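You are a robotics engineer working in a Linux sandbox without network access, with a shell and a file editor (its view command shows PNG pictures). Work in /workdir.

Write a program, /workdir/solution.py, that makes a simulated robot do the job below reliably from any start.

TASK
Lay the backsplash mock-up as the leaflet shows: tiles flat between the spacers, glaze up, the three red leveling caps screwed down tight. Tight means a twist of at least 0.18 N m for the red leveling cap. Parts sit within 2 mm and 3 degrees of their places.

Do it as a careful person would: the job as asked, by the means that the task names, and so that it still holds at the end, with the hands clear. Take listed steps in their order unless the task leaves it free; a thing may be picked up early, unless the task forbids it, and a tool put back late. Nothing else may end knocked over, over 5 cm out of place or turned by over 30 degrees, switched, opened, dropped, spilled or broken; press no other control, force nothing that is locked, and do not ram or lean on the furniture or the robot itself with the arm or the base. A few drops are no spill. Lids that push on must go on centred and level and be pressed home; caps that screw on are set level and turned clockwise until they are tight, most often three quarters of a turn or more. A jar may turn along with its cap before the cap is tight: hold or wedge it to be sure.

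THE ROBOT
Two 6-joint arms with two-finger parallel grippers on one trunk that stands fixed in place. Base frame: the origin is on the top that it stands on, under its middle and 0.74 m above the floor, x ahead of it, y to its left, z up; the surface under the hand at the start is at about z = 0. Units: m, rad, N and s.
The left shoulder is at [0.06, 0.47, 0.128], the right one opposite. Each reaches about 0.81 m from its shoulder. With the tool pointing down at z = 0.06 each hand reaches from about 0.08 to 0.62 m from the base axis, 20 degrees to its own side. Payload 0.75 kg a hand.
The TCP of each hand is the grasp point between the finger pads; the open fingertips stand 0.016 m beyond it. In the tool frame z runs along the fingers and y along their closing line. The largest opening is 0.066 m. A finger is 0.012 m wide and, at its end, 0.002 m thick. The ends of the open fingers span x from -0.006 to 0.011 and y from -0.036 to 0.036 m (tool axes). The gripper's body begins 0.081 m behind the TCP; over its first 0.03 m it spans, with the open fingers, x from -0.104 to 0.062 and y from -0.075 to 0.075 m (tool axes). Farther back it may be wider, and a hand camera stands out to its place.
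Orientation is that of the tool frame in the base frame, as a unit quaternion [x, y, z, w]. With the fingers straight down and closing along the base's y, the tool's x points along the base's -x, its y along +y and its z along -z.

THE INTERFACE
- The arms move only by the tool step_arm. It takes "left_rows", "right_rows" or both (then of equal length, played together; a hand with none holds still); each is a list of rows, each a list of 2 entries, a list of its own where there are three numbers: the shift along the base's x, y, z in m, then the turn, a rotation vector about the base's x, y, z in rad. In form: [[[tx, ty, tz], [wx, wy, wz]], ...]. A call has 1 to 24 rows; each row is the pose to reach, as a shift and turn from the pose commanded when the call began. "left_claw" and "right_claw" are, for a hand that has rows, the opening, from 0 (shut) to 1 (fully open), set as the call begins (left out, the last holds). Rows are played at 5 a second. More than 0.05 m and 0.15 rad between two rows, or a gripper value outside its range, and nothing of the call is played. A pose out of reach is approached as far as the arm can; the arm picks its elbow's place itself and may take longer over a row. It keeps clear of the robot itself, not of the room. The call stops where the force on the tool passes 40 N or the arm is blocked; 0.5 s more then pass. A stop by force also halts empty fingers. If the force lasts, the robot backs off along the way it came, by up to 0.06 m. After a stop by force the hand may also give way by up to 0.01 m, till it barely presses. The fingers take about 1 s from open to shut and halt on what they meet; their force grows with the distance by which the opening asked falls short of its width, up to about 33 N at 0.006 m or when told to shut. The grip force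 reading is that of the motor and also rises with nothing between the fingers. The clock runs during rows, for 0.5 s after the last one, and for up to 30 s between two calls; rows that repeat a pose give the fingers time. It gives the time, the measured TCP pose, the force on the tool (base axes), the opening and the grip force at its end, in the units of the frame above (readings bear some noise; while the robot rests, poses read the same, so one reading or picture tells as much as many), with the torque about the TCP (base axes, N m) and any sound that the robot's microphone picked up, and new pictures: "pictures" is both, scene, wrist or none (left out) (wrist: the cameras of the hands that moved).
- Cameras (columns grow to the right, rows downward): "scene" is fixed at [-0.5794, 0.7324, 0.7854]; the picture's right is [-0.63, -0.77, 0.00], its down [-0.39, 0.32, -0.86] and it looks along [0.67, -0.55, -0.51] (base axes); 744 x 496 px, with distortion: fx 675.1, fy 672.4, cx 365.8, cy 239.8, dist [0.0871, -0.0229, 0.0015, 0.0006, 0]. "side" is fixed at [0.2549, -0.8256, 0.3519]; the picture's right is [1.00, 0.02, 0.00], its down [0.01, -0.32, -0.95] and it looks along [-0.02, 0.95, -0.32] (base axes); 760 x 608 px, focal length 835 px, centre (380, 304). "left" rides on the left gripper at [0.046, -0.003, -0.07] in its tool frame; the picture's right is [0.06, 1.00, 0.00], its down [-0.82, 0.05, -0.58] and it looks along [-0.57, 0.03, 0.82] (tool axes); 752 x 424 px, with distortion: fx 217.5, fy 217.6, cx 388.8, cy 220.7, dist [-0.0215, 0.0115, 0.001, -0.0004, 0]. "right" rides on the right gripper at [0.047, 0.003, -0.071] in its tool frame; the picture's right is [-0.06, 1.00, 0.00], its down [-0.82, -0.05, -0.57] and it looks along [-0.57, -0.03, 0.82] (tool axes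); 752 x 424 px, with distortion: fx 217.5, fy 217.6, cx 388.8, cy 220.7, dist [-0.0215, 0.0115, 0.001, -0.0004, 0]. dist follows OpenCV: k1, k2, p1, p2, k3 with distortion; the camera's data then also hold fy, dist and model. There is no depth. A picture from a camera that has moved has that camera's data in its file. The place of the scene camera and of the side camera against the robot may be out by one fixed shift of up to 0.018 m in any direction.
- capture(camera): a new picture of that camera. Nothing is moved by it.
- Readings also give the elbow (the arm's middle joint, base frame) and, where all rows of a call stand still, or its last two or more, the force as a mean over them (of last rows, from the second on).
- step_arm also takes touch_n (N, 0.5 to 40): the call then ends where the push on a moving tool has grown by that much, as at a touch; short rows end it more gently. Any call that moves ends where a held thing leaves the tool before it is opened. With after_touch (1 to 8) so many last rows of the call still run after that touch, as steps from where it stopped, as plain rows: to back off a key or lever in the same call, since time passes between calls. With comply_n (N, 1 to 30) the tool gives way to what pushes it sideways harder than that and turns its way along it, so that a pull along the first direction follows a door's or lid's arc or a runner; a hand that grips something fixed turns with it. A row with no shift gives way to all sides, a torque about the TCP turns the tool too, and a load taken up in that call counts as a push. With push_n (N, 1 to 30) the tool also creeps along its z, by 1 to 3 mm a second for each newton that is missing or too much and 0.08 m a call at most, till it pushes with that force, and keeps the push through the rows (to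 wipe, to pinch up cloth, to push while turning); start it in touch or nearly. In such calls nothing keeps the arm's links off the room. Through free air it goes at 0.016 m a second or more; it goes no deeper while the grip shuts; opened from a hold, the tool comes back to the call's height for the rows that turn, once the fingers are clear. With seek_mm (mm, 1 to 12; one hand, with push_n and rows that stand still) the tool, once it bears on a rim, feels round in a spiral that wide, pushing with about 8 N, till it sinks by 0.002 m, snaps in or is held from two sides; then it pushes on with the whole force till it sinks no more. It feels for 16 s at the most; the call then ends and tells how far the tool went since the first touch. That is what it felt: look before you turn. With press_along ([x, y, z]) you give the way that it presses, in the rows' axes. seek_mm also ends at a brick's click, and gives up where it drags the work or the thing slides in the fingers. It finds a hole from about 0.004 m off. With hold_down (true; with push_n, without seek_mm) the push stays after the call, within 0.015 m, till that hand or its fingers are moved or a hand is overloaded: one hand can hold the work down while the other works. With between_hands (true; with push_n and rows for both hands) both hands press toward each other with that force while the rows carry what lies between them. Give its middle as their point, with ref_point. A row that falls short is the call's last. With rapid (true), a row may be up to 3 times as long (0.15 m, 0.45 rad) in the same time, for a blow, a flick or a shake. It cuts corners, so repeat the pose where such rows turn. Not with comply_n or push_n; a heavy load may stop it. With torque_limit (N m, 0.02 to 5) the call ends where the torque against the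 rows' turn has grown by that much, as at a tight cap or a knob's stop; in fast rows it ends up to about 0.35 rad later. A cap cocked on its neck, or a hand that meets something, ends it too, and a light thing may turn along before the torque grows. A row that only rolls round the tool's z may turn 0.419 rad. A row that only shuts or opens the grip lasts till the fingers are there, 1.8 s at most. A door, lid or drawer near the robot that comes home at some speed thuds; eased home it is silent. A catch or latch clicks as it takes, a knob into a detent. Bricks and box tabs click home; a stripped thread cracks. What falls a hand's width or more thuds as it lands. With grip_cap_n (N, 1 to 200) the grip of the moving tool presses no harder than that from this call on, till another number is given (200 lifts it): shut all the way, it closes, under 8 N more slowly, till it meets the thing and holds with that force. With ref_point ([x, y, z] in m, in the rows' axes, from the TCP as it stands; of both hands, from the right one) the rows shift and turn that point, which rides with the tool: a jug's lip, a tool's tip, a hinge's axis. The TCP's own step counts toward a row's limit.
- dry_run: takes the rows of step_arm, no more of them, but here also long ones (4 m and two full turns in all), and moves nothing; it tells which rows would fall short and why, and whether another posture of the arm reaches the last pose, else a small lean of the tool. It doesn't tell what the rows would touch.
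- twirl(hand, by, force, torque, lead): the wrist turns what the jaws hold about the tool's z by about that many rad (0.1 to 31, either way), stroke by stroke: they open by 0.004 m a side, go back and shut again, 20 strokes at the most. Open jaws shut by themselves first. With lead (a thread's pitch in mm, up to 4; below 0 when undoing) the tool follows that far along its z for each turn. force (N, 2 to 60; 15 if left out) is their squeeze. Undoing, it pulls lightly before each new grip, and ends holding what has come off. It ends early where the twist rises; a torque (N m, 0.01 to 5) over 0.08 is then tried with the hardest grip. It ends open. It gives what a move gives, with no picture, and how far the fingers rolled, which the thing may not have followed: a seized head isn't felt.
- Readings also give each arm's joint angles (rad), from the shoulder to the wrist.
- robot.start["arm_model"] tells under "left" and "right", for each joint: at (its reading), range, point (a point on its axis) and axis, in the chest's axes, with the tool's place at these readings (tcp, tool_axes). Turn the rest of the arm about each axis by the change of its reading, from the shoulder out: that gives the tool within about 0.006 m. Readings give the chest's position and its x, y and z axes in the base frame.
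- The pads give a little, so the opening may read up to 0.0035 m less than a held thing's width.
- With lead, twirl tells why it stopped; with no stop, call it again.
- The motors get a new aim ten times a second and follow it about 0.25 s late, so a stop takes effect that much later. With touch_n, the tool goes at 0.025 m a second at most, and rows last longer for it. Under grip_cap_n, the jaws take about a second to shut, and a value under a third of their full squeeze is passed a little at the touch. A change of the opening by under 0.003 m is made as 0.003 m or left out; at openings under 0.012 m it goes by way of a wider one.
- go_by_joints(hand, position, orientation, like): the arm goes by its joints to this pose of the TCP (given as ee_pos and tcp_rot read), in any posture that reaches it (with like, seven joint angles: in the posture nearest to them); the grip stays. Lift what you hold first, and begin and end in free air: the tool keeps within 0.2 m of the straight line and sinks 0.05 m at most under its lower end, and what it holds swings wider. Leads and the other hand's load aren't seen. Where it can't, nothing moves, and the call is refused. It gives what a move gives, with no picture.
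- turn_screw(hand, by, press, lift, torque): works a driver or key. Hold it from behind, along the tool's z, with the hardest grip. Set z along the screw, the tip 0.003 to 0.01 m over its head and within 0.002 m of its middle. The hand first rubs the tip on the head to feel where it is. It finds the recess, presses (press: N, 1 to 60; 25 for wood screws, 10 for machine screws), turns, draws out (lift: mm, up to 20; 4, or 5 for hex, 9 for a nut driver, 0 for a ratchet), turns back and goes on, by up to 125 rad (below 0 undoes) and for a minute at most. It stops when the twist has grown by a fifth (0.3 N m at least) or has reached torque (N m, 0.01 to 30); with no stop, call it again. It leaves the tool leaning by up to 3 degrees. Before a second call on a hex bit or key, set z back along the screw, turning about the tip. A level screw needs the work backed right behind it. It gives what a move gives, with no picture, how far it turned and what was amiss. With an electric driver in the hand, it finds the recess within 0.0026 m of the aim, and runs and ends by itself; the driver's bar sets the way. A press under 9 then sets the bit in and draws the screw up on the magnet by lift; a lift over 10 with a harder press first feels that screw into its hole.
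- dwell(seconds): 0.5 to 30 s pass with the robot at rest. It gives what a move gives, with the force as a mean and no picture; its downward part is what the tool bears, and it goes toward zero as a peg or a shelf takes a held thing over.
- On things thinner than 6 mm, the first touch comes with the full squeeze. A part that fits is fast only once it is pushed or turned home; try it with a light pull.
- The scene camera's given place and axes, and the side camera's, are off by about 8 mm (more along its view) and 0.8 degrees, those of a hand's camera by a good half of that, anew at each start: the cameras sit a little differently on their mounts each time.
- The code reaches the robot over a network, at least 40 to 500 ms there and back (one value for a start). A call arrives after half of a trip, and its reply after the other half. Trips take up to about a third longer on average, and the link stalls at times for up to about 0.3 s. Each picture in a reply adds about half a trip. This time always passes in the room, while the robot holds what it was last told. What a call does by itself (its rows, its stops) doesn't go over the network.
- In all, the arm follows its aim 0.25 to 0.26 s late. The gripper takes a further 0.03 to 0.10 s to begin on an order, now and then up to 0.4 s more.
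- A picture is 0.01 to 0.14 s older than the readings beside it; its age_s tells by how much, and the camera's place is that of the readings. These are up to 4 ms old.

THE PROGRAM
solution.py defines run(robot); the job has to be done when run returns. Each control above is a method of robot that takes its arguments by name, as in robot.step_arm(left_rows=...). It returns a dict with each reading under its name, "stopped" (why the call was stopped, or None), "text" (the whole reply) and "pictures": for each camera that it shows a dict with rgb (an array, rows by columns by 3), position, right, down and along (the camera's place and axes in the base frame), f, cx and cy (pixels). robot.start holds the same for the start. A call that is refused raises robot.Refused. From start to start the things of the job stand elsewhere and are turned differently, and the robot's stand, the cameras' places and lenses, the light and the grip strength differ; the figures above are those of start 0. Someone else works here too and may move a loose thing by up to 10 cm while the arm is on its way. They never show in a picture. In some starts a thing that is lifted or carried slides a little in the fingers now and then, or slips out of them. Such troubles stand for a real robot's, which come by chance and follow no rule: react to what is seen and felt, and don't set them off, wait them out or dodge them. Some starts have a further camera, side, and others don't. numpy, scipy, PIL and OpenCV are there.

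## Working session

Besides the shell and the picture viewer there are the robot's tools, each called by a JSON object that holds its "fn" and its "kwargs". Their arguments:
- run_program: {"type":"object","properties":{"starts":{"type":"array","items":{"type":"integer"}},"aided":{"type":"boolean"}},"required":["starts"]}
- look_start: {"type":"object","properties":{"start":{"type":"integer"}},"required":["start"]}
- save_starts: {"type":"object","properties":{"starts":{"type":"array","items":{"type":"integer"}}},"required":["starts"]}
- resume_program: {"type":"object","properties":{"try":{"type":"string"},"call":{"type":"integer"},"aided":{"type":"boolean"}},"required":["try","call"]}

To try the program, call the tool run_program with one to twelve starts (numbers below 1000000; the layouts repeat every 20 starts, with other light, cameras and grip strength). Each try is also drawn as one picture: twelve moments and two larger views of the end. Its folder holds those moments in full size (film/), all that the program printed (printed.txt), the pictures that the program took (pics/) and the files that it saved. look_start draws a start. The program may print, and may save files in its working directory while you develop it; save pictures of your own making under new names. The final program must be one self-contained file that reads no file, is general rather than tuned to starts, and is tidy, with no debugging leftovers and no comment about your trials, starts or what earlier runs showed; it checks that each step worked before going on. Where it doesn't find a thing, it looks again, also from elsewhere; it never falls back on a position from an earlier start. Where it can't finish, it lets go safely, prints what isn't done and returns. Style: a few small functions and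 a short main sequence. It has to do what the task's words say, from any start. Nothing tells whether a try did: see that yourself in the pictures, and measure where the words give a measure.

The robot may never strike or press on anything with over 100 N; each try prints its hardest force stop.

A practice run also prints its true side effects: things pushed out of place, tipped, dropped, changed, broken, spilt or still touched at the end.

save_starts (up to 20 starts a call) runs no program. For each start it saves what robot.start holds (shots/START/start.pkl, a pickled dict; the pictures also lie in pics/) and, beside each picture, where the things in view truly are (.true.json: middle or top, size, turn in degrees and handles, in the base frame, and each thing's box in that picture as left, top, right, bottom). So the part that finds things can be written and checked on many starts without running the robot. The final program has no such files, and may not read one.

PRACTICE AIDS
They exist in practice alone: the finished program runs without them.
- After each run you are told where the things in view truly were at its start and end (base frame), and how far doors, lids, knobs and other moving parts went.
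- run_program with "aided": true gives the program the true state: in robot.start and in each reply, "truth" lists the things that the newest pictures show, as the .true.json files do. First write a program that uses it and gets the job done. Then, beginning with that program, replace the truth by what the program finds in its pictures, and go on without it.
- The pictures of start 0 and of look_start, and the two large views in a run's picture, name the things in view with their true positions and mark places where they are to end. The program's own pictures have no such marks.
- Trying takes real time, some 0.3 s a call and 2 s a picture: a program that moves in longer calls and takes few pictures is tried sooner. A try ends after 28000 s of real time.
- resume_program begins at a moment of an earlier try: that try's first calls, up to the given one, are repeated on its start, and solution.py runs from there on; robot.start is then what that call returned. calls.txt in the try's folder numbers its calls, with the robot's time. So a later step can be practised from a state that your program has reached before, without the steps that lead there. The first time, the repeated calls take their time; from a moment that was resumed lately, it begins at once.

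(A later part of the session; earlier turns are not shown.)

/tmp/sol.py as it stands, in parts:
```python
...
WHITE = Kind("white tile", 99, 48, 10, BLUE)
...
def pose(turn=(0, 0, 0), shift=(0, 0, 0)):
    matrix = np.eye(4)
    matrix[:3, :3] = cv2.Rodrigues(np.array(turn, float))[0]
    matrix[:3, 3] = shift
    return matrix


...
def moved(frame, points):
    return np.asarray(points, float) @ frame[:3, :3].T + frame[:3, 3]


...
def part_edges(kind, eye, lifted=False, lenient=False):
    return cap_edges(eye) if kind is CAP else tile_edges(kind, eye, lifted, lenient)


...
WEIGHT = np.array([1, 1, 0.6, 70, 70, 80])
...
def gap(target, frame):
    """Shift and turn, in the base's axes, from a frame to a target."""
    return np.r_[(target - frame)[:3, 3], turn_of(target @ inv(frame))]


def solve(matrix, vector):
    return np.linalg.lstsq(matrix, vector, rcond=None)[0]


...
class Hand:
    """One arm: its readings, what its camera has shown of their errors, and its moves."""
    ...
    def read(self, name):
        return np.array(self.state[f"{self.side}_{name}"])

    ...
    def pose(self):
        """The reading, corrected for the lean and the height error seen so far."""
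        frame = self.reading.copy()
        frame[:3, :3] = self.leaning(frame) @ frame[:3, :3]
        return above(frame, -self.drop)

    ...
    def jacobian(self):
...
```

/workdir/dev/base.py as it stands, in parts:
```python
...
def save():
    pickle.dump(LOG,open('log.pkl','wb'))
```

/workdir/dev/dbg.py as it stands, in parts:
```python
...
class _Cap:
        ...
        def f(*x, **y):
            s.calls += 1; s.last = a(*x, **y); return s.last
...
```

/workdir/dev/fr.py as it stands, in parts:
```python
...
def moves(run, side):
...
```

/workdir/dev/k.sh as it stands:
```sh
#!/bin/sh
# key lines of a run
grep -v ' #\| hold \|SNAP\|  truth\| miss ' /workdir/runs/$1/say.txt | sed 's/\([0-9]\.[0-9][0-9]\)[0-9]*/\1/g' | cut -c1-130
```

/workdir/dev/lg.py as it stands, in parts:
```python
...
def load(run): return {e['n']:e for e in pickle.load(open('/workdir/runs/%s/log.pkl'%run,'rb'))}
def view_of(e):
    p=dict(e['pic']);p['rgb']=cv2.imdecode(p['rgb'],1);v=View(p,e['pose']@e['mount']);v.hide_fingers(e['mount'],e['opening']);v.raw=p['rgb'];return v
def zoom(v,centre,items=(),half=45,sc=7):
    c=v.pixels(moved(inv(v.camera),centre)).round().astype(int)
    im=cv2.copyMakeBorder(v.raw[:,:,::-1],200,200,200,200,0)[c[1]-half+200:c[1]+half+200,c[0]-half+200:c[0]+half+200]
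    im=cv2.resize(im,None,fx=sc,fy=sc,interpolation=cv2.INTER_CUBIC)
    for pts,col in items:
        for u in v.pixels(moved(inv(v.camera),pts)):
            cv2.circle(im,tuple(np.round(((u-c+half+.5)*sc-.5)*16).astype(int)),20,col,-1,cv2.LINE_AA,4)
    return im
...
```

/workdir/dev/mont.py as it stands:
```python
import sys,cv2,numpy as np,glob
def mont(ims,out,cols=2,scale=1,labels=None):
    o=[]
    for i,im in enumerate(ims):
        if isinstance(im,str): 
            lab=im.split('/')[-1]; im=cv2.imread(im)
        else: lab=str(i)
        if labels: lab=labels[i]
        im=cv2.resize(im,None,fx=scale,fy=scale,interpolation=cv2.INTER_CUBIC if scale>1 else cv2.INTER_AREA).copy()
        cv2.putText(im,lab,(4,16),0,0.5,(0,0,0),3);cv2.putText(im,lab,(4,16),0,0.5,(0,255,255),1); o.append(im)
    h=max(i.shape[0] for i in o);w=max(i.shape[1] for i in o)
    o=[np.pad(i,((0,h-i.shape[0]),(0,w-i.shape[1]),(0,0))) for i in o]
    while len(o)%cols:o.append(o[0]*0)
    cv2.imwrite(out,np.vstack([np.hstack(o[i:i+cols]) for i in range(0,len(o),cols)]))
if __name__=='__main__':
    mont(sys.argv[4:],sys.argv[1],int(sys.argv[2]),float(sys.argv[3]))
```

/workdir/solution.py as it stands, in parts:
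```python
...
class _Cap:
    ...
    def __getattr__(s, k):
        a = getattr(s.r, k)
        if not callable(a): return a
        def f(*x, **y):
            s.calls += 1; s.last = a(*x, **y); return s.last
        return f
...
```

```bash
cd /workdir && sed -i 's/if not callable(a): return a/if not callable(a) or k == "Refused": return a/' dev/dbg.py && cut -c1-130 runs/020_start17/say.txt | tail -12; echo; sh dev/k.sh 020_start1 | grep -v ' push \[' | head -90
```

```text
[22] ===== white tile [51.0 51.0] [590.0 560.9]
[22] SNAP 10
[27]  #3 c12 white tile [430.3 313.2  25.8  -0.3   0.1  86.5] d [0.9 1.7 1.8 0.1 0.3 1.5] h192 1.00
[27]  #3 c12 white tile [259.1 191.1  25.6  -0.7  -0.0  86.6] d [ 2.3  1.6  1.6 -0.1  0.7  1.6] h191 0.99
[27]  #3 c12 white tile [266.6 322.7  25.8   0.3   0.2  86.7] d [ 0.1  1.6  1.8  0.2 -0.2  1.7] h192 1.00
[27]  #3 c12 white tile [340.9 186.2  25.9  -0.1   0.3  86.7] d [-0.8 -0.9  1.9  0.3  0.1 -3.3] h149 1.00
[27]  #3 c12 white tile [260.4 213.8  25.4   0.2  -0.1  86.8] d [  0.1   2.6   1.4  -0.1  -0.2 -13.2] h124 0.65
[27] pick left white tile 0.0
[34]  #4 c15 white tile [351.3 193.0  26.2  -0.4   0.3 -93.5] d [-7.4 10.0  0.3  0.0 -0.3 -0.2] h191 0.99
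[38]  #5 c18 white tile [350.2 193.9  26.4  -0.5   0.3 -93.6] d [-0.9 -1.2  0.2  0.1 -0.1 -0.1] h191 0.99
[42] miss 3.2425245576515325 [ 2.6 -2.0  1.3]
[42] real 41 cpu 4

[21] ===== white tile [51.0 51.0] [623.9 560.9]
[26] pick left white tile 0.0
[46] relay [ 16.0 -64.0  15.0   0.0   0.0   0.0]
[59] lower 0.93 [ 16.6 -64.7  18.4  -0.0  -0.2   0.2]
[76] pick right white tile 0.0
[106] lower 1.44 [ 54.9  53.2  27.4   0.2   0.1 179.9]
[110] lower 0.32 [ 54.0  54.4  16.5   0.0   0.1 179.9]
[118]    true [2.9 4.2 5.0] 1.0 0
[118] misfit [5.5 3.8 6.4 0.2 0.9 0.1] 0.99
[133] pushed [ 6.1  2.6 -0.7]
[145] pushed [ 2.6  2.7 -2.3]
[152]    true [-0.8 -0.0  0.0] 0.0 0
[152] misfit [ 0.1 -0.0  0.0  0.0  0.0 -0.3] 0.94
[152] ===== white tile [-51.0  51.0] [545.3 630.0]
[161] pick left white tile 0.0
[193] lower 0.99 [-53.9  55.0  24.6   0.0   0.2   0.1]
[194] lower 0.82 [-53.5  53.3  15.8  -0.4  -0.0   0.1]
[202]    true [ 0.1 -1.3  0.0] 0.0 0
[202] misfit [ 0.3 -0.3  0.0 -0.0 -0.0 -0.0] 0.87
[202] ===== green accent tile [0.0 0.0] [544.4 561.4]
[209] pick left green accent tile 0.0
[242] lower 0.89 [ 4.8 -3.0 46.5 -0.2 -0.1  5.8]
[244] lower 1.61 [ 3.5 -2.5 35.9  0.2 -0.2  5.6]
[245] thread [ 2.2 -2.4 31.1 -0.4  0.5  2.2]
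[246] thread [ 3.6  0.1 33.9 -0.2  0.3 -0.8]
[248] slid [ 0.6  0.2 16.4 -0.5  0.3 -0.9]
[256]    true [-0.3  0.2  0.0] 0.0 0
[256] misfit [ 0.1 -0.2 -0.1 -0.0  0.0  0.0] 0.93
[256] ===== green half tile [-76.5   0.0] [491.3 626.3]
[265] pick right green half tile 0.0
[285] relay [  0.0 -64.0  15.0   0.0   0.0   0.0]
[297] lower 0.70 [  0.6 -63.6  16.8  -0.1  -0.1  89.8]
[312] pick left green half tile 0.0
[340] lower 1.59 [-84.5  -3.8  26.5  -0.2   0.2  90.1]
[344] lower 1.14 [-83.0  -1.4  18.3   0.1  -0.2  89.9]
[351]    true [-5.9 -0.1  3.0] 0.0 7
[351] misfit [-5.2  0.5  1.8 -0.9  5.3  0.0] 1.00
[362] pushed [-0.4  1.4  0.5]
[370]    true [-0.8 -0.8  0.0] 0.9 0
[370] misfit [-0.1 -0.1 -0.0 -0.0 -0.0  0.1] 0.93
[370] ===== green half tile [76.5  0.0] [610.5 510.4]
[377] pick right green half tile 0.0
[412] lower 1.93 [85.4 -3.0 24.0 -0.3 -0.2 90.1]
[413] lower 0.81 [83.6 -3.1 18.8 -0.5 -0.3 90.2]
[422]    true [ 7.5 -3.3  5.0] 0.0 8
[422] misfit [ 7.0 -2.6  4.0 -4.9 -5.4  0.9] 0.94
[436] pushed [-2.6 -6.8 -1.4]
[450] pushed [ 1.0  0.9 -1.3]
[457]    true [-0.7  0.2  0.0] 0.0 0
[457] misfit [-0.2  0.8 -0.0 -0.0 -0.0  0.7] 0.93
[457] ===== white tile [ 51.0 -51.0] [564.0 498.2]
[464] pick left white tile 0.0
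[499] lower 0.98 [ 54.0 -54.7  24.9  -0.2  -0.0   0.0]
[500] lower 0.85 [ 53.5 -54.7  17.2  -0.2  -0.2   0.0]
[508]    true [ 0.7 -3.1  3.0] 2.0 6
[508] misfit [ 0.1 -2.7  2.1 -5.9 -0.4  1.1] 0.93
[523] pushed [-0.0 -0.5 -0.0]
[531]    true [ 0.5 -0.1  0.0] 0.0 0
[531] misfit [ 0.8 -0.0 -2.9  0.4 -2.3 -0.1] 0.97
[531] ===== white tile [-51.0 -51.0] [484.7 586.8]
[538] pick left white tile 0.0
[573] lower 0.62 [-54.0 -54.1  26.8  -0.3  -0.3   0.2]
[578] lower 0.26 [-54.1 -53.9  18.6   0.1  -0.2   0.1]
[586]    true [-2.6 -0.6  3.0] 2.0 3
[586] misfit [-1.9 -0.1  0.5 -0.4  1.5  0.9] 0.81
[596] pushed [-6.7  2.6 -2.0]
[604]    true [ 0.4 -0.5  0.0] 0.0 0
[604] misfit [-6.3 -1.9  6.9 -0.2  0.4  0.0] 1.00
[615] pushed [-6.3  0.7 -3.3]
[628] pushed [ 0.5 -0.3 -0.1]
[636]    true [ 0.4 -0.5  0.0] 0.0 0
[636] misfit [-6.0 -1.8  6.9  0.1  0.5  0.0] 0.98
[648] pushed [-6.1  0.9 -3.6]
[663] pushed [ 0.2  0.5 -0.3]
[670]    true [ 0.4 -0.5  0.0] 0.0 0
[670] misfit [-6.1 -1.8  7.1  0.1  0.5  0.0] 0.99
[683] pushed [1.1 0.2 0.5]
[697] pushed [-0.8 -0.6 -2.2]
[704]    true [ 0.4 -0.5  0.0] 0.0 0
[704] misfit [-6.1 -1.8  7.4 -0.2  0.8  0.0] 0.98
[716] pushed [-6.3  0.2 -2.9]
[728] pushed [-0.3 -0.2 -0.9]
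[735]    true [ 0.4 -0.5  0.0] 0.0 0
[735] misfit [-6.1 -1.7  7.3 -0.1  0.7  0.0] 0.99
[749] pushed [-6.4  1.8 -3.4]
[761] pushed [ 0.0 -0.2 -1.6]
[764] real 634 cpu 30
```

```bash
cd /workdir && awk -F'[][]' '$2>=560 && $2<=640' runs/020_start1/say.txt | grep -v ' hold ' | cut -c1-140; grep -c . runs/020_start1/say.txt
```

```text
[560]  #64 c333 white tile [267.6 364.6  41.8  -0.5  -0.4 -94.0] d [ 0.3  0.0  0.3 -0.1  0.1 -0.3] h188 0.98
[560]  #64 c333 white tile [267.6 364.6  41.8  -0.5  -0.4 -94.0] d [ 0.3  0.0  0.3 -0.1  0.1 -0.3] h188 0.98
[567]  #65 c336 white tile [287.5  66.2  97.2   0.9   0.4 -95.7] d [ 0.0  0.1 -0.2 -0.6 -0.2 -0.1] h156 0.82
[567]  #65 c336 white tile [287.5  66.2  97.2   0.9   0.5 -95.7] d [ 0.0  0.1 -0.2 -0.6 -0.1 -0.1] h154 0.81
[567]  #65 c336 board [328.9   5.6  31.0  -0.3  -0.0 -95.6] d [ 0.6 -5.1  1.0  0.0 -0.2 -0.1] h364 0.97
[570]  #66 c338 white tile [281.1  65.6  81.7   0.1  -0.1 -95.5] d [ 0.0  0.0 -0.0 -0.1  0.1  0.1] h163 0.86
[570]  #66 c338 white tile [281.1  65.6  81.7   0.1  -0.1 -95.5] d [ 0.0  0.0 -0.0 -0.1  0.1  0.1] h163 0.86
[570]  #66 c338 board [328.7   5.9  30.4   0.0  -0.1 -95.6] d [-0.0 -0.2  0.4  0.1  0.0 -0.0] h358 0.92
[573] lower 0.6235881976242372 [-54.0 -54.1  26.8  -0.3  -0.3   0.2]
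[578] lower 0.26211740214222756 [-54.1 -53.9  18.6   0.1  -0.2   0.1]
[586]  #67 c348 board [329.0   5.7  30.0   0.0  -0.1 -95.5] d [0.2 0.5 0.0 0.1 0.1 0.1] h631 0.95
[586]  #67 c348 white tile [283.1  63.3  40.5   1.6   0.3 -94.6] d [-1.9 -0.1  0.5 -0.4  1.5  0.9] h156 0.81
[586]  #67 c348 white tile [282.1  64.9  45.2   4.8  -1.0 -93.9] d [-3.5 -1.3  1.2  0.5  4.9  1.6] h153 0.80
[586]  #67 c348 white tile [283.2  62.9  39.9   0.0  -0.0 -94.9] d [-1.6 -0.0 -0.1 -0.0  0.0  0.6] h138 0.72
[586]    true [-2.6 -0.6  3.0] 2.0 3
[586] misfit [-1.9 -0.1  0.5 -0.4  1.5  0.9] 0.81
[593] push [-12.8  -0.5  -1.3] lean 0
[594] push [-7.4 -0.2 -2.0] lean 0
[596] pushed [-6.7  2.6 -2.0]
[604]  #68 c359 board [328.8   5.9  29.7  -0.0   0.1 -95.5] d [-0.2 -0.1 -0.3 -0.1 -0.0 -0.0] h605 0.93
[604]  #68 c359 white tile [281.8  68.0  46.9   0.4   0.2 -95.5] d [-6.3 -1.9  6.9 -0.2  0.4  0.0] h192 1.00
[604]  #68 c359 white tile [281.8  68.1  46.9   0.4   0.2 -95.5] d [-6.3 -1.9  2.9 -0.2  0.4  0.1] h192 1.00
[604]  #68 c359 white tile [282.6  61.4  40.0   0.0   0.0 -95.5] d [ 0.3 -0.5 -0.0 -0.0  0.0  0.0] h134 0.70
[604]    true [ 0.4 -0.5  0.0] 0.0 0
[604] misfit [-6.3 -1.9  6.9 -0.2  0.4  0.0] 1.00
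[611] push [-16.9   0.6  -1.4] lean 0
[613] push [-9.4  1.0 -1.8] lean 0
[615] pushed [-6.3  0.7 -3.3]
[625] push [  0.1 -13.1  -0.8] lean 0
[627] push [-0.1 -6.5 -1.3] lean 0
[628] pushed [ 0.5 -0.3 -0.1]
[636]  #69 c379 board [329.3   6.1  29.9  -0.1  -0.1 -95.5] d [-0.3  0.4 -0.1  0.1 -0.1  0.0] h610 0.93
[636]  #69 c379 white tile [282.1  68.0  46.9   0.5  -0.2 -95.5] d [-6.0 -1.8  6.9  0.1  0.5  0.0] h189 0.98
[636]  #69 c379 white tile [282.8  61.5  40.6  -2.5   0.5 -95.7] d [ 0.5 -0.5 -3.4 -0.2 -2.6 -0.2] h163 0.85
[636]  #69 c379 white tile [282.9  61.7  39.9   0.0  -0.0 -95.5] d [ 0.2 -0.4 -0.1  0.0  0.0  0.1] h143 0.75
[636]    true [ 0.4 -0.5  0.0] 0.0 0
[636] misfit [-6.0 -1.8  6.9  0.1  0.5  0.0] 0.98
350
```

```bash
cd /workdir && sh dev/k.sh 020_start3 | grep -v 'lower\|thread\|pick' | head -100
```

```text
[20] ===== white tile [51.0 51.0] [645.2 570.7]
[43] relay [ -8.0 -64.0  15.0   0.0   0.0   0.0]
[103]    true [2.3 1.2 3.0] 2.0 3
[103] misfit [ 4.4  1.9  8.3  0.6 -5.6 -1.2] 0.68
[111] push [16.2 -1.7 -5.3] lean 0
[113] push [10.2  1.7 -2.0] lean 0
[115] pushed [10.2  2.0 -2.0]
[124] push [-0.7 12.7  1.0] lean 7
[125] push [ 0.8  5.6 -5.1] lean 7
[127] pushed [ 0.6  1.1 -0.0]
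[133]    true [ 4.2 -0.9  3.0] -1.0 3
[133] misfit [ 3.2 -0.4  3.4 -0.5 -1.4 -0.6] 0.78
[141] push [13.6 -0.0 -1.2] lean 0
[142] push [ 6.9 -0.2 -2.2] lean 0
[144] pushed [ 6.5  1.4 -3.3]
[150]    true [ 0.2 -0.3  0.0] 0.0 0
[150] misfit [-0.3 -0.1  0.1  0.0 -0.0 -0.2] 0.78
[150] ===== white tile [-51.0  51.0] [557.7 645.8]
[190]    true [-2.7  0.3  3.0] -2.1 3
[190] misfit [-2.8  0.5  2.7  0.5  2.3 -1.2] 0.92
[196] push [-13.6  -0.4  -1.5] lean 0
[198] push [-12.5  -1.6  -4.4] lean 0
[200] pushed [-8.3  3.1 -4.2]
[207]    true [1.5 0.7 0.0] 0.0 0
[207] misfit [-0.1  0.3  0.1 -0.0 -0.0 -0.1] 0.98
[207] ===== green accent tile [0.0 0.0] [574.1 575.7]
[245] slid [ 0.9 -0.2 18.3 -0.2  0.4 -0.9]
[252]    true [0.6 0.2 0.0] -1.1 0
[252] misfit [-0.1 -0.1 -0.2 -0.0  0.0 -0.0] 0.91
[252] ===== green half tile [-76.5   0.0] [512.3 636.0]
[279] relay [  0.0 -64.0  15.0   0.0   0.0   0.0]
[349]    true [-6.4  1.4  3.0] 1.0 7
[349] misfit [-6.2  0.1  2.0 -0.9  5.3  1.6] 0.98
[356] push [-16.9  -0.9  -1.2] lean 0
[358] push [-9.0 -0.8 -2.3] lean 0
[359] pushed [-1.4 -1.4 -2.4]
[366]    true [0.7 1.5 0.0] -1.1 0
[366] misfit [ 0.5  0.1 -0.1 -0.0 -0.0  0.1] 0.98
[366] ===== green half tile [76.5  0.0] [643.7 514.3]
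[409]    true [ 6.6 -0.8  3.0] -1.0 7
[409] misfit [ 6.3  1.9  3.2 -3.6 -7.0 -0.5] 0.83
[416] push [16.5 -0.3 -1.3] lean 0
[418] push [ 9.7 -0.5 -2.4] lean 0
[420] pushed [ 1.7 -0.5 -2.2]
[427]    true [-0.4  0.0  0.0] 0.0 0
[427] misfit [-0.2  0.7 -0.1  0.0  0.0  0.2] 0.82
[427] ===== white tile [ 51.0 -51.0] [601.2 503.2]
[454] real 445 cpu 24
```

```bash
cd /workdir && cat > dev/band.py <<'EOF'
exec(open('/workdir/dev/lg.py').read())
import glob
def mk(model,side,j):
    h=Hand.__new__(Hand); h.model=model[side]; h.side=side; h.state={side+'_joint angles':j}; return h
D=[]
for r in sorted(glob.glob('/workdir/runs/019_*')+glob.glob('/workdir/runs/02*')):
    n=int(r.split('start')[1]); model=pickle.load(open('/workdir/shots/%d/start.pkl'%(n%20),'rb'))['arm_model']
    M=pickle.load(open(r+'/moves.pkl','rb')); st=[None]*6; prev=None
    for m in M:
        rows=m['rows']; J=mk(model,m['side'],m['j1']).jacobian()
        ok=prev is not None and m['call']==prev['call']+1 and m['side']==prev['side'] and not set(m['o'])-{'pictures'} and norm(rows[-1]*WEIGHT)<45
        dq=np.delete(m['j1']-m['j0'],2)*1000
        missed=np.r_[rows[-1,:3]-gap(m['after'],m['before'])[:3],gap(pose(rows[-1,3:])@m['before'],m['after'])[3:]]
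        dl=solve(J,missed)*1000
        reach=norm(m['after'][:2,3]-np.array(model[m['side']]['point'][0][:2])*1000)
        for i in range(6):
            if not ok: st[i]=None
            elif st[i] is not None: st[i][1]+=dl[i]
            if abs(dq[i])>2.5:
                if st[i] is not None: D.append((n,m['side']=='left',i,st[i][0],np.sign(dq[i]),st[i][1],reach,abs(dq[i]),m['after'][2,3]))
                st[i]=[np.sign(dq[i]),0.0] if norm(rows[-1]*WEIGHT)<45 and not set(m['o'])-{'pictures'} else None
        prev=m
D=np.array(D,float); np.save('/tmp/band.npy',D)
for i in range(6):
    X=D[(D[:,2]==i)&(D[:,3]!=D[:,4])]; w=X[:,5]*X[:,4]
    A=np.c_[np.ones(len(X)),(X[:,6]-450)/100]; k=solve(A,w)
    print('joint',i,len(X),'median %.1f sd %.1f'%(np.median(w),w.std()),'fit',k,'res %.1f'%(w-A@k).std(),'same-dir sd %.1f'%D[(D[:,2]==i)&(D[:,3]==D[:,4])][:,5].std())
    if i in(1,2):
        print('   ',*['%d%s %.0f±%.0f(%d)'%(n,'rl'[l],np.median((w-A[:,1]*k[1])[s]),(w-A[:,1]*k[1])[s].std(),s.sum()) for n in sorted(set(X[:,0])) for l in(0,1) if (s:=(X[:,0]==n)&(X[:,1]==l)).sum()>4])
        print('   ',*['r%d: %.0f±%.0f'%(a,np.median(w[s]),w[s].std()) for a in range(200,600,50) if (s:=abs(X[:,6]-a)<25).sum()>3])
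EOF
python dev/band.py
```

```text
joint 0 388 median 3.5 sd 3.0 fit [ 3.4 -0.6] res 3.0 same-dir sd 3.7
joint 1 609 median 27.5 sd 7.2 fit [27.3  4.1] res 6.1 same-dir sd 6.1
    1r 29±5(45) 1l 27±4(94) 3r 29±5(38) 3l 27±10(28) 5r 27±3(33) 5l 25±4(32) 8r 26±5(51) 8l 28±12(35) 10r 27±6(37) 10l 28±4(41) 12r 28±5(43) 12l 28±8(31) 17r 28±6(28) 17l 28±4(14) 19r 28±5(37) 19l 26±5(22)
    r200: 17±4 r250: 17±3 r300: 20±3 r350: 23±3 r400: 25±3 r450: 28±4 r500: 31±5 r550: 31±10
joint 2 844 median 9.6 sd 8.4 fit [ 9.7 -3.1] res 8.0 same-dir sd 11.2
    1r 13±8(53) 1l 11±7(133) 3r 8±9(58) 3l 11±7(38) 5r 8±7(52) 5l 8±6(32) 8r 12±7(64) 8l 9±7(53) 10r 9±7(43) 10l 9±9(83) 12r 9±7(59) 12l 12±12(32) 17r 9±8(41) 17l 9±8(19) 19r 8±8(49) 19l 10±10(35)
    r200: 11±2 r250: 13±3 r300: 13±4 r350: 11±4 r400: 11±5 r450: 11±6 r500: 8±7 r550: 6±11
joint 3 488 median 1.4 sd 3.9 fit [ 1.7 -0.1] res 3.9 same-dir sd 4.0
joint 4 774 median 2.0 sd 6.5 fit [ 2.7 -2.1] res 6.3 same-dir sd 7.6
joint 5 647 median 1.1 sd 6.7 fit [1.9 1.0] res 6.6 same-dir sd 8.5
```

```bash
cd /workdir && cat > /tmp/v.py <<'EOF'
exec(open('/workdir/dev/lg.py').read())
ims=[]
for run,n in (('020_start1',68),('020_start1',67),('020_start1',15)):
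    L=load(run)
    if n==15: n=min(k for k,e in L.items() if e['t']>117)
    e=L[n]; v=view_of(e); F=[f for f in e['fits'] if f[0]!='board']; v.camera=F[0][1]; T=F[0][-1][0]; S=F[0][2]; eye=moved(inv(S),v.camera[:3,3]); print(eye)
    E=part_edges(WHITE,eye)[::6,:3]
    ims.append(zoom(v,S[:3,3],[(moved(S,E),(0,200,0)),(moved(T,E),(0,0,255))],half=110,sc=2))
cv2.imwrite('/tmp/m.png',cv2.resize(np.hstack(ims),None,fx=1.15,fy=1.15))
EOF
python /tmp/v.py
```

```text
[-72.7  -0.6 122.3]
[-74.4  -5.2 127.5]
[ 66.4  -2.9 129.3]
```

View /tmp/m.png

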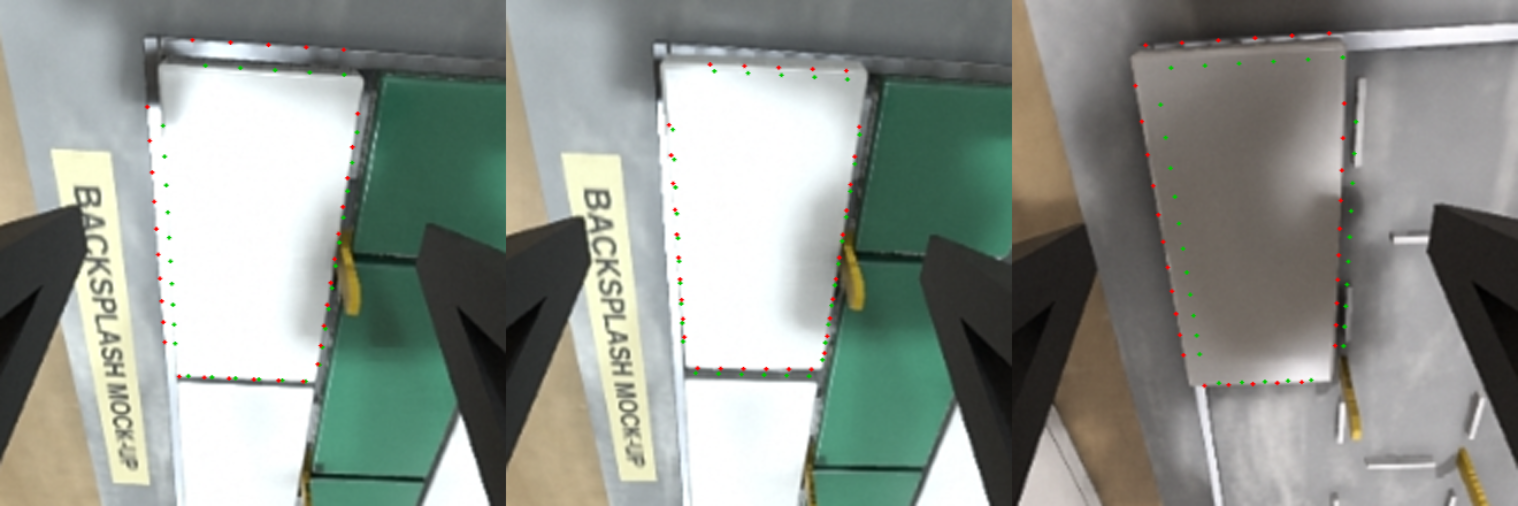

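```bash
cd /workdir && cat > dev/slack.py <<'EOF'
exec(open('/workdir/dev/lg.py').read())
import glob
from scipy.optimize import minimize
def mk(model,side,j):
    h=Hand.__new__(Hand); h.model=model[side]; h.side=side; h.state={side+'_joint angles':j}; return h
S=[]
for r in sorted(glob.glob('/workdir/runs/019_*')+glob.glob('/workdir/runs/02*')):
    n=int(r.split('start')[1]); model=pickle.load(open('/workdir/shots/%d/start.pkl'%(n%20),'rb'))['arm_model']
    prev=None
    for m in pickle.load(open(r+'/moves.pkl','rb')):
        rows=m['rows']; J0,J1=(mk(model,m['side'],m[k]).jacobian() for k in('j0','j1'))
        big=norm(rows[-1]*WEIGHT)>45; opt=bool(set(m['o'])-{'pictures'}); new=prev is None or m['call']!=prev['call']+1 or m['side']!=prev['side']
        got=gap(m['after'],m['before']); missed=np.r_[rows[-1,:3]-got[:3],gap(pose(rows[-1,3:])@m['before'],m['after'])[3:]]
        reach=norm(m['after'][:2,3]-np.array(model[m['side']]['point'][0][:2])*1000)
        steps=[solve(J0+s*(J1-J0),d) for s,d in zip(np.linspace(0,1,len(rows)),np.diff(rows,axis=0,prepend=0))] if big else None
        S.append((big,opt,new,J0,J1,np.linalg.inv(J1),rows[-1],missed,got,reach,steps)); prev=m
def errs(p):
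    E=[];lag=np.zeros(6);good=0
    for big,opt,new,J0,J1,I1,cmd,missed,got,reach,steps in S:
        sl=np.abs(np.array(p[:6])+np.array([0,p[6],p[7],0,0,0])*(reach-450)/100)/1000
        if new or opt: good=-2
        if big:
            for d in steps: lag=np.clip(lag+d,-sl,sl)
            good+=1;continue
        if good>=0 and cmd.any():
            tot=lag+I1@cmd; pred=J1@(tot-np.clip(tot,-sl,sl)); E.append(np.r_[(got-pred)[:3],reach])
        lag=np.clip(I1@(J0@lag+missed),-sl,sl); good+=1
    return np.array(E)
def cost(p): E=errs(p); return np.mean(np.minimum(norm(E[:,:3],axis=1),5)**1.5)
def show(p):
    E=errs(p); d=norm(E[:,:3],axis=1); print(np.array(p),len(E),'pct50,90,99',np.percentile(d,(50,90,99)),'rms',np.sqrt((E[:,:3]**2).mean(0)),'by reach',*['%.1f'%np.percentile(d[abs(E[:,3]-a)<50],90) for a in (250,350,450,550)])
p0=[2.5,15,7,2,2.5,2.5,0,0]; show(p0); show([2,13.7,5.5,1,1.5,1.5,2.2,0])
r=minimize(cost,[2,13.7,5.5,1,1.5,1.5,2.2,0],method='Powell',options=dict(maxfev=260,xtol=.05)); show(r.x)
EOF
time python dev/slack.py
python - <<'EOF'
import json,glob,numpy as np
for n in range(20):
    f=glob.glob('/workdir/shots/%d/**/*scene*.true.json'%n,recursive=True)[0]; T=json.load(open(f)); T=T['things'] if isinstance(T,dict) else T
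    L=[t for t in T if 'leaflet' in t['name']][0]; B=[t for t in T if 'backer' in t['name']][0]
    a=np.radians(B['yaw']); far=max(B['centre'][0]*1000+x*np.cos(a)-(y+4.75)*np.sin(a) for x,y in((51,51),(-51,51),(51,-51),(-51,-51),(76,0),(-76,0)))
    if n==0: print(L)
    print(n,round(L['centre'][0]*1000),round(far),end=' | ')
EOF
```

```text
[ 2.5 15.0  7.0  2.0  2.5  2.5  0.0  0.0] 2414 pct50,90,99 [2.0 4.0 8.4] rms [1.1 1.3 2.2] by reach 3.7 3.3 3.9 4.4
[ 2.0 13.7  5.5  1.0  1.5  1.5  2.2  0.0] 2414 pct50,90,99 [1.9 4.0 9.0] rms [1.2 1.4 2.2] by reach 3.1 3.2 4.0 4.4
[ 2.5 14.0  7.1  1.9  4.4 -0.0  2.0 -0.1] 2414 pct50,90,99 [1.8 3.8 8.4] rms [1.1 1.3 2.1] by reach 2.5 2.9 3.8 4.4
{'name': 'tile leaflet', 'centre': [0.56, -0.038, 0.133], 'size': [0.42, 0.193, 0.265], 'yaw': -86.0, 'tilt': 0, 'foot_top_z': [0.0, 0.265], 'box': [200, 101, 400, 288]}
0 560 349 | 1 583 387 | 2 609 392 | 3 605 414 | 4 601 367 | 5 601 369 | 6 593 381 | 7 596 373 | 8 605 386 | 9 623 381 | 10 619 410 | 11 594 349 | 12 606 406 | 13 607 380 | 14 601 400 | 15 592 393 | 16 606 394 | 17 612 363 | 18 597 390 | 19 607 380 | 
real	0m26.778s
user	0m26.790s
sys	0m0.084s
```

```bash
cd /workdir && ls shots/3/pics; python - <<'EOF'
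import cv2,glob
f=glob.glob('/workdir/shots/*/pics/*side.png'); print(f)
im=cv2.imread([x for x in f if '/3/' in x or '/1/' in x or '/0/' in x][0]); cv2.imwrite('/tmp/m.png',im[:420,250:])
EOF
```

```text
000_left.json
000_left.png
000_left.true.json
000_right.json
000_right.png
000_right.true.json
000_scene.json
000_scene.png
000_scene.true.json
000_side.json
000_side.png
000_side.true.json
['/workdir/shots/3/pics/000_side.png', '/workdir/shots/8/pics/000_side.png', '/workdir/shots/5/pics/000_side.png', '/workdir/shots/17/pics/000_side.png', '/workdir/shots/9/pics/000_side.png', '/workdir/shots/2/pics/000_side.png', '/workdir/shots/11/pics/000_side.png', '/workdir/shots/13/pics/000_side.png', '/workdir/shots/6/pics/000_side.png', '/workdir/shots/14/pics/000_side.png', '/workdir/shots/19/pics/000_side.png', '/workdir/shots/7/pics/000_side.png', '/workdir/shots/0/pics/000_side.png', '/workdir/shots/10/pics/000_side.png', '/workdir/shots/18/pics/000_side.png', '/workdir/shots/15/pics/000_side.png', '/workdir/shots/12/pics/000_side.png', '/workdir/shots/16/pics/000_side.png', '/workdir/shots/4/pics/000_side.png', '/workdir/shots/1/pics/000_side.png']
```

View /tmp/m.png

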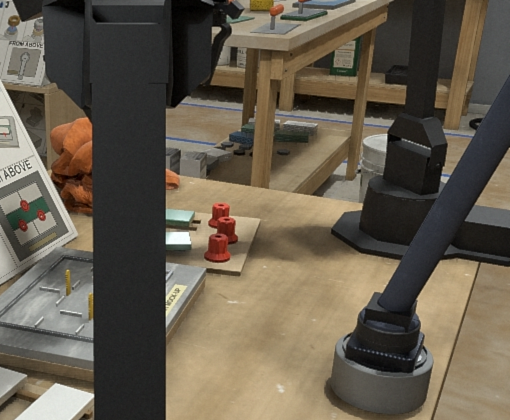

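```bash
cd /workdir && tail -9 runs/020_start17/moves.txt | cut -c1-175; awk -F'[][]' '$2>=104 && $2<=116' runs/020_start3/moves.txt | cut -c1-175
```

```text
[32] c13 l n15 cmd [  61.8  -85.1 -124.9    0.1    0.5  -93.2] got [  59.4  -81.3 -124.0   -1.2    1.7  -93.1] lag [ 1.0  1.0 -1.0 -1.0 -1.0 -1.0] F [-3.6  2.9  0.3] st427   
[33] c14 l n2 cmd [ 1.1 -3.7 -0.9  0.7  1.6  0.0] got [ 2.2 -3.7 -1.2  0.5  1.0  0.2] lag [ 0.7  1.0 -1.0  1.0  1.0 -1.0] F [-3.3  2.6 -1.0] st434   
[34] c15 l n1 cmd [0.0 0.0 0.0 0.0 0.0 0.0] got [ 0.1 -0.1  0.1  0.0 -0.0  0.0] lag [ 0.7  1.0 -0.9  1.0  0.8 -1.0] F [-3.0  2.8 -0.2] st434  {'pictures': 'wrist'} 
[35] c16 l n2 cmd [ 10.3   6.8 -47.7  -0.1   0.2  -0.5] got [ 12.9   4.2 -41.6  -0.2   0.0  -0.7] lag [ 0.0  1.0  1.0  1.0 -1.0 -0.5] F [-0.1 -0.8  2.2] st425   
[37] c17 l n2 cmd [-1.9  3.4 -6.1 -0.0  0.3  0.4] got [-2.4  3.9 -7.1 -0.2  0.6  0.4] lag [ 1.0  1.0  0.5 -1.0 -0.1  1.0] F [-0.2 -0.5  2.4] st420   
[38] c18 l n1 cmd [0.0 0.0 0.0 0.0 0.0 0.0] got [-0.1  0.1 -0.2 -0.0  0.0  0.0] lag [ 1.0  1.0  0.3 -1.0  0.3  1.0] F [-0.4 -0.8  2.5] st420  {'pictures': 'wrist'} 
[39] c19 l n3 cmd [ -2.0   0.2 -11.8   0.1  -0.3  -0.3] got [ -2.1   1.5 -11.2  -0.2  -0.3  -0.2] lag [ 1.0  1.0 -0.7 -1.0  1.0  1.0] F [-0.1  0.4  2.4] st413   
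[41] c20 l n3 cmd [ -1.7   0.1 -12.4   0.5   0.3  -0.1] got [ -2.3   0.4 -10.8   0.7  -0.0   0.3] lag [-0.3  1.0 -1.0  1.0  0.7 -1.0] F [-2.3  2.4  8.5] st410   
[42] c21 l n2 cmd [ 3.4 -1.9  1.4 -0.4  0.0 -0.4] got [ 0.5 -0.5  0.1  0.3  0.3  0.0] lag [-1.0  1.0 -1.0  1.0 -1.0 -1.0] F [-9.5  7.8 13.3] st412   
[106] c71 r n3 cmd [0.0 0.0 0.0 0.0 0.0 0.0] got [ 0.2  0.4  0.8  0.1 -0.2 -0.0] lag [-0.1 -0.7  0.5 -0.0  1.0 -0.8] F [6.7 7.2 0.2] st570   
[107] c72 r n2 cmd [ -0.3 -37.0 -10.1   0.6  -1.5  -0.6] got [ -0.7 -35.2  -7.4   0.5  -1.5  -0.8] lag [-1.0 -0.9  1.0  0.4 -1.0 -1.0] F [6.0 7.3 0.2] st538   
[109] c73 r n4 cmd [ -0.5  -2.7 -34.7  -1.1   1.1   0.2] got [ -0.4  -2.0 -18.8   0.3  -0.2   0.1] lag [-1.0  1.0 -0.8  0.3  1.0 -1.0] F [-0.2  0.5  1.6] st530   
[110] c74 r n3 cmd [ -0.8  -1.5 -12.5  -0.5   0.5   0.1] got [ -1.1  -2.0 -11.2  -0.4   0.4   0.5] lag [-0.9  1.0 -1.0  0.4  1.0  1.0] F [0.5 0.9 1.5] st527   
[111] c75 r n2 cmd [ 1.9  2.2  2.3  0.2 -0.2 -0.3] got [ 0.5  0.4 -3.1 -0.3  0.2 -0.2] lag [-0.7  0.6 -1.0  0.6  1.0  1.0] F [-2.4 -2.4  2.8] st528   
[113] c76 r n7 cmd [-1.3 10.2  2.6  0.3 -0.2  0.1] got [ 2.7  6.3  3.3 -0.1 -0.1 -0.3] lag [ 1.0  0.4  0.2  1.0 -1.0  1.0] F [-5.9 -6.3  0.3] st535   
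[115] c77 r n7 cmd [-2.4 10.3 -0.1  0.3 -0.1  0.1] got [ 0.4  0.2  0.0 -0.5  0.3 -0.5] lag [ 1.0  1.0 -1.0  1.0 -1.0  1.0] F [ -8.9 -14.8   6.1] st537   
[116] c78 r n2 cmd [-3.6  1.3 17.6  1.7 -1.3  0.6] got [ 0.5  0.2  0.2  0.5 -0.3  0.3] lag [ 1.0 -1.0  1.0  1.0 -1.0  1.0] F [ 4.7  0.8 -1.5] st536   
```

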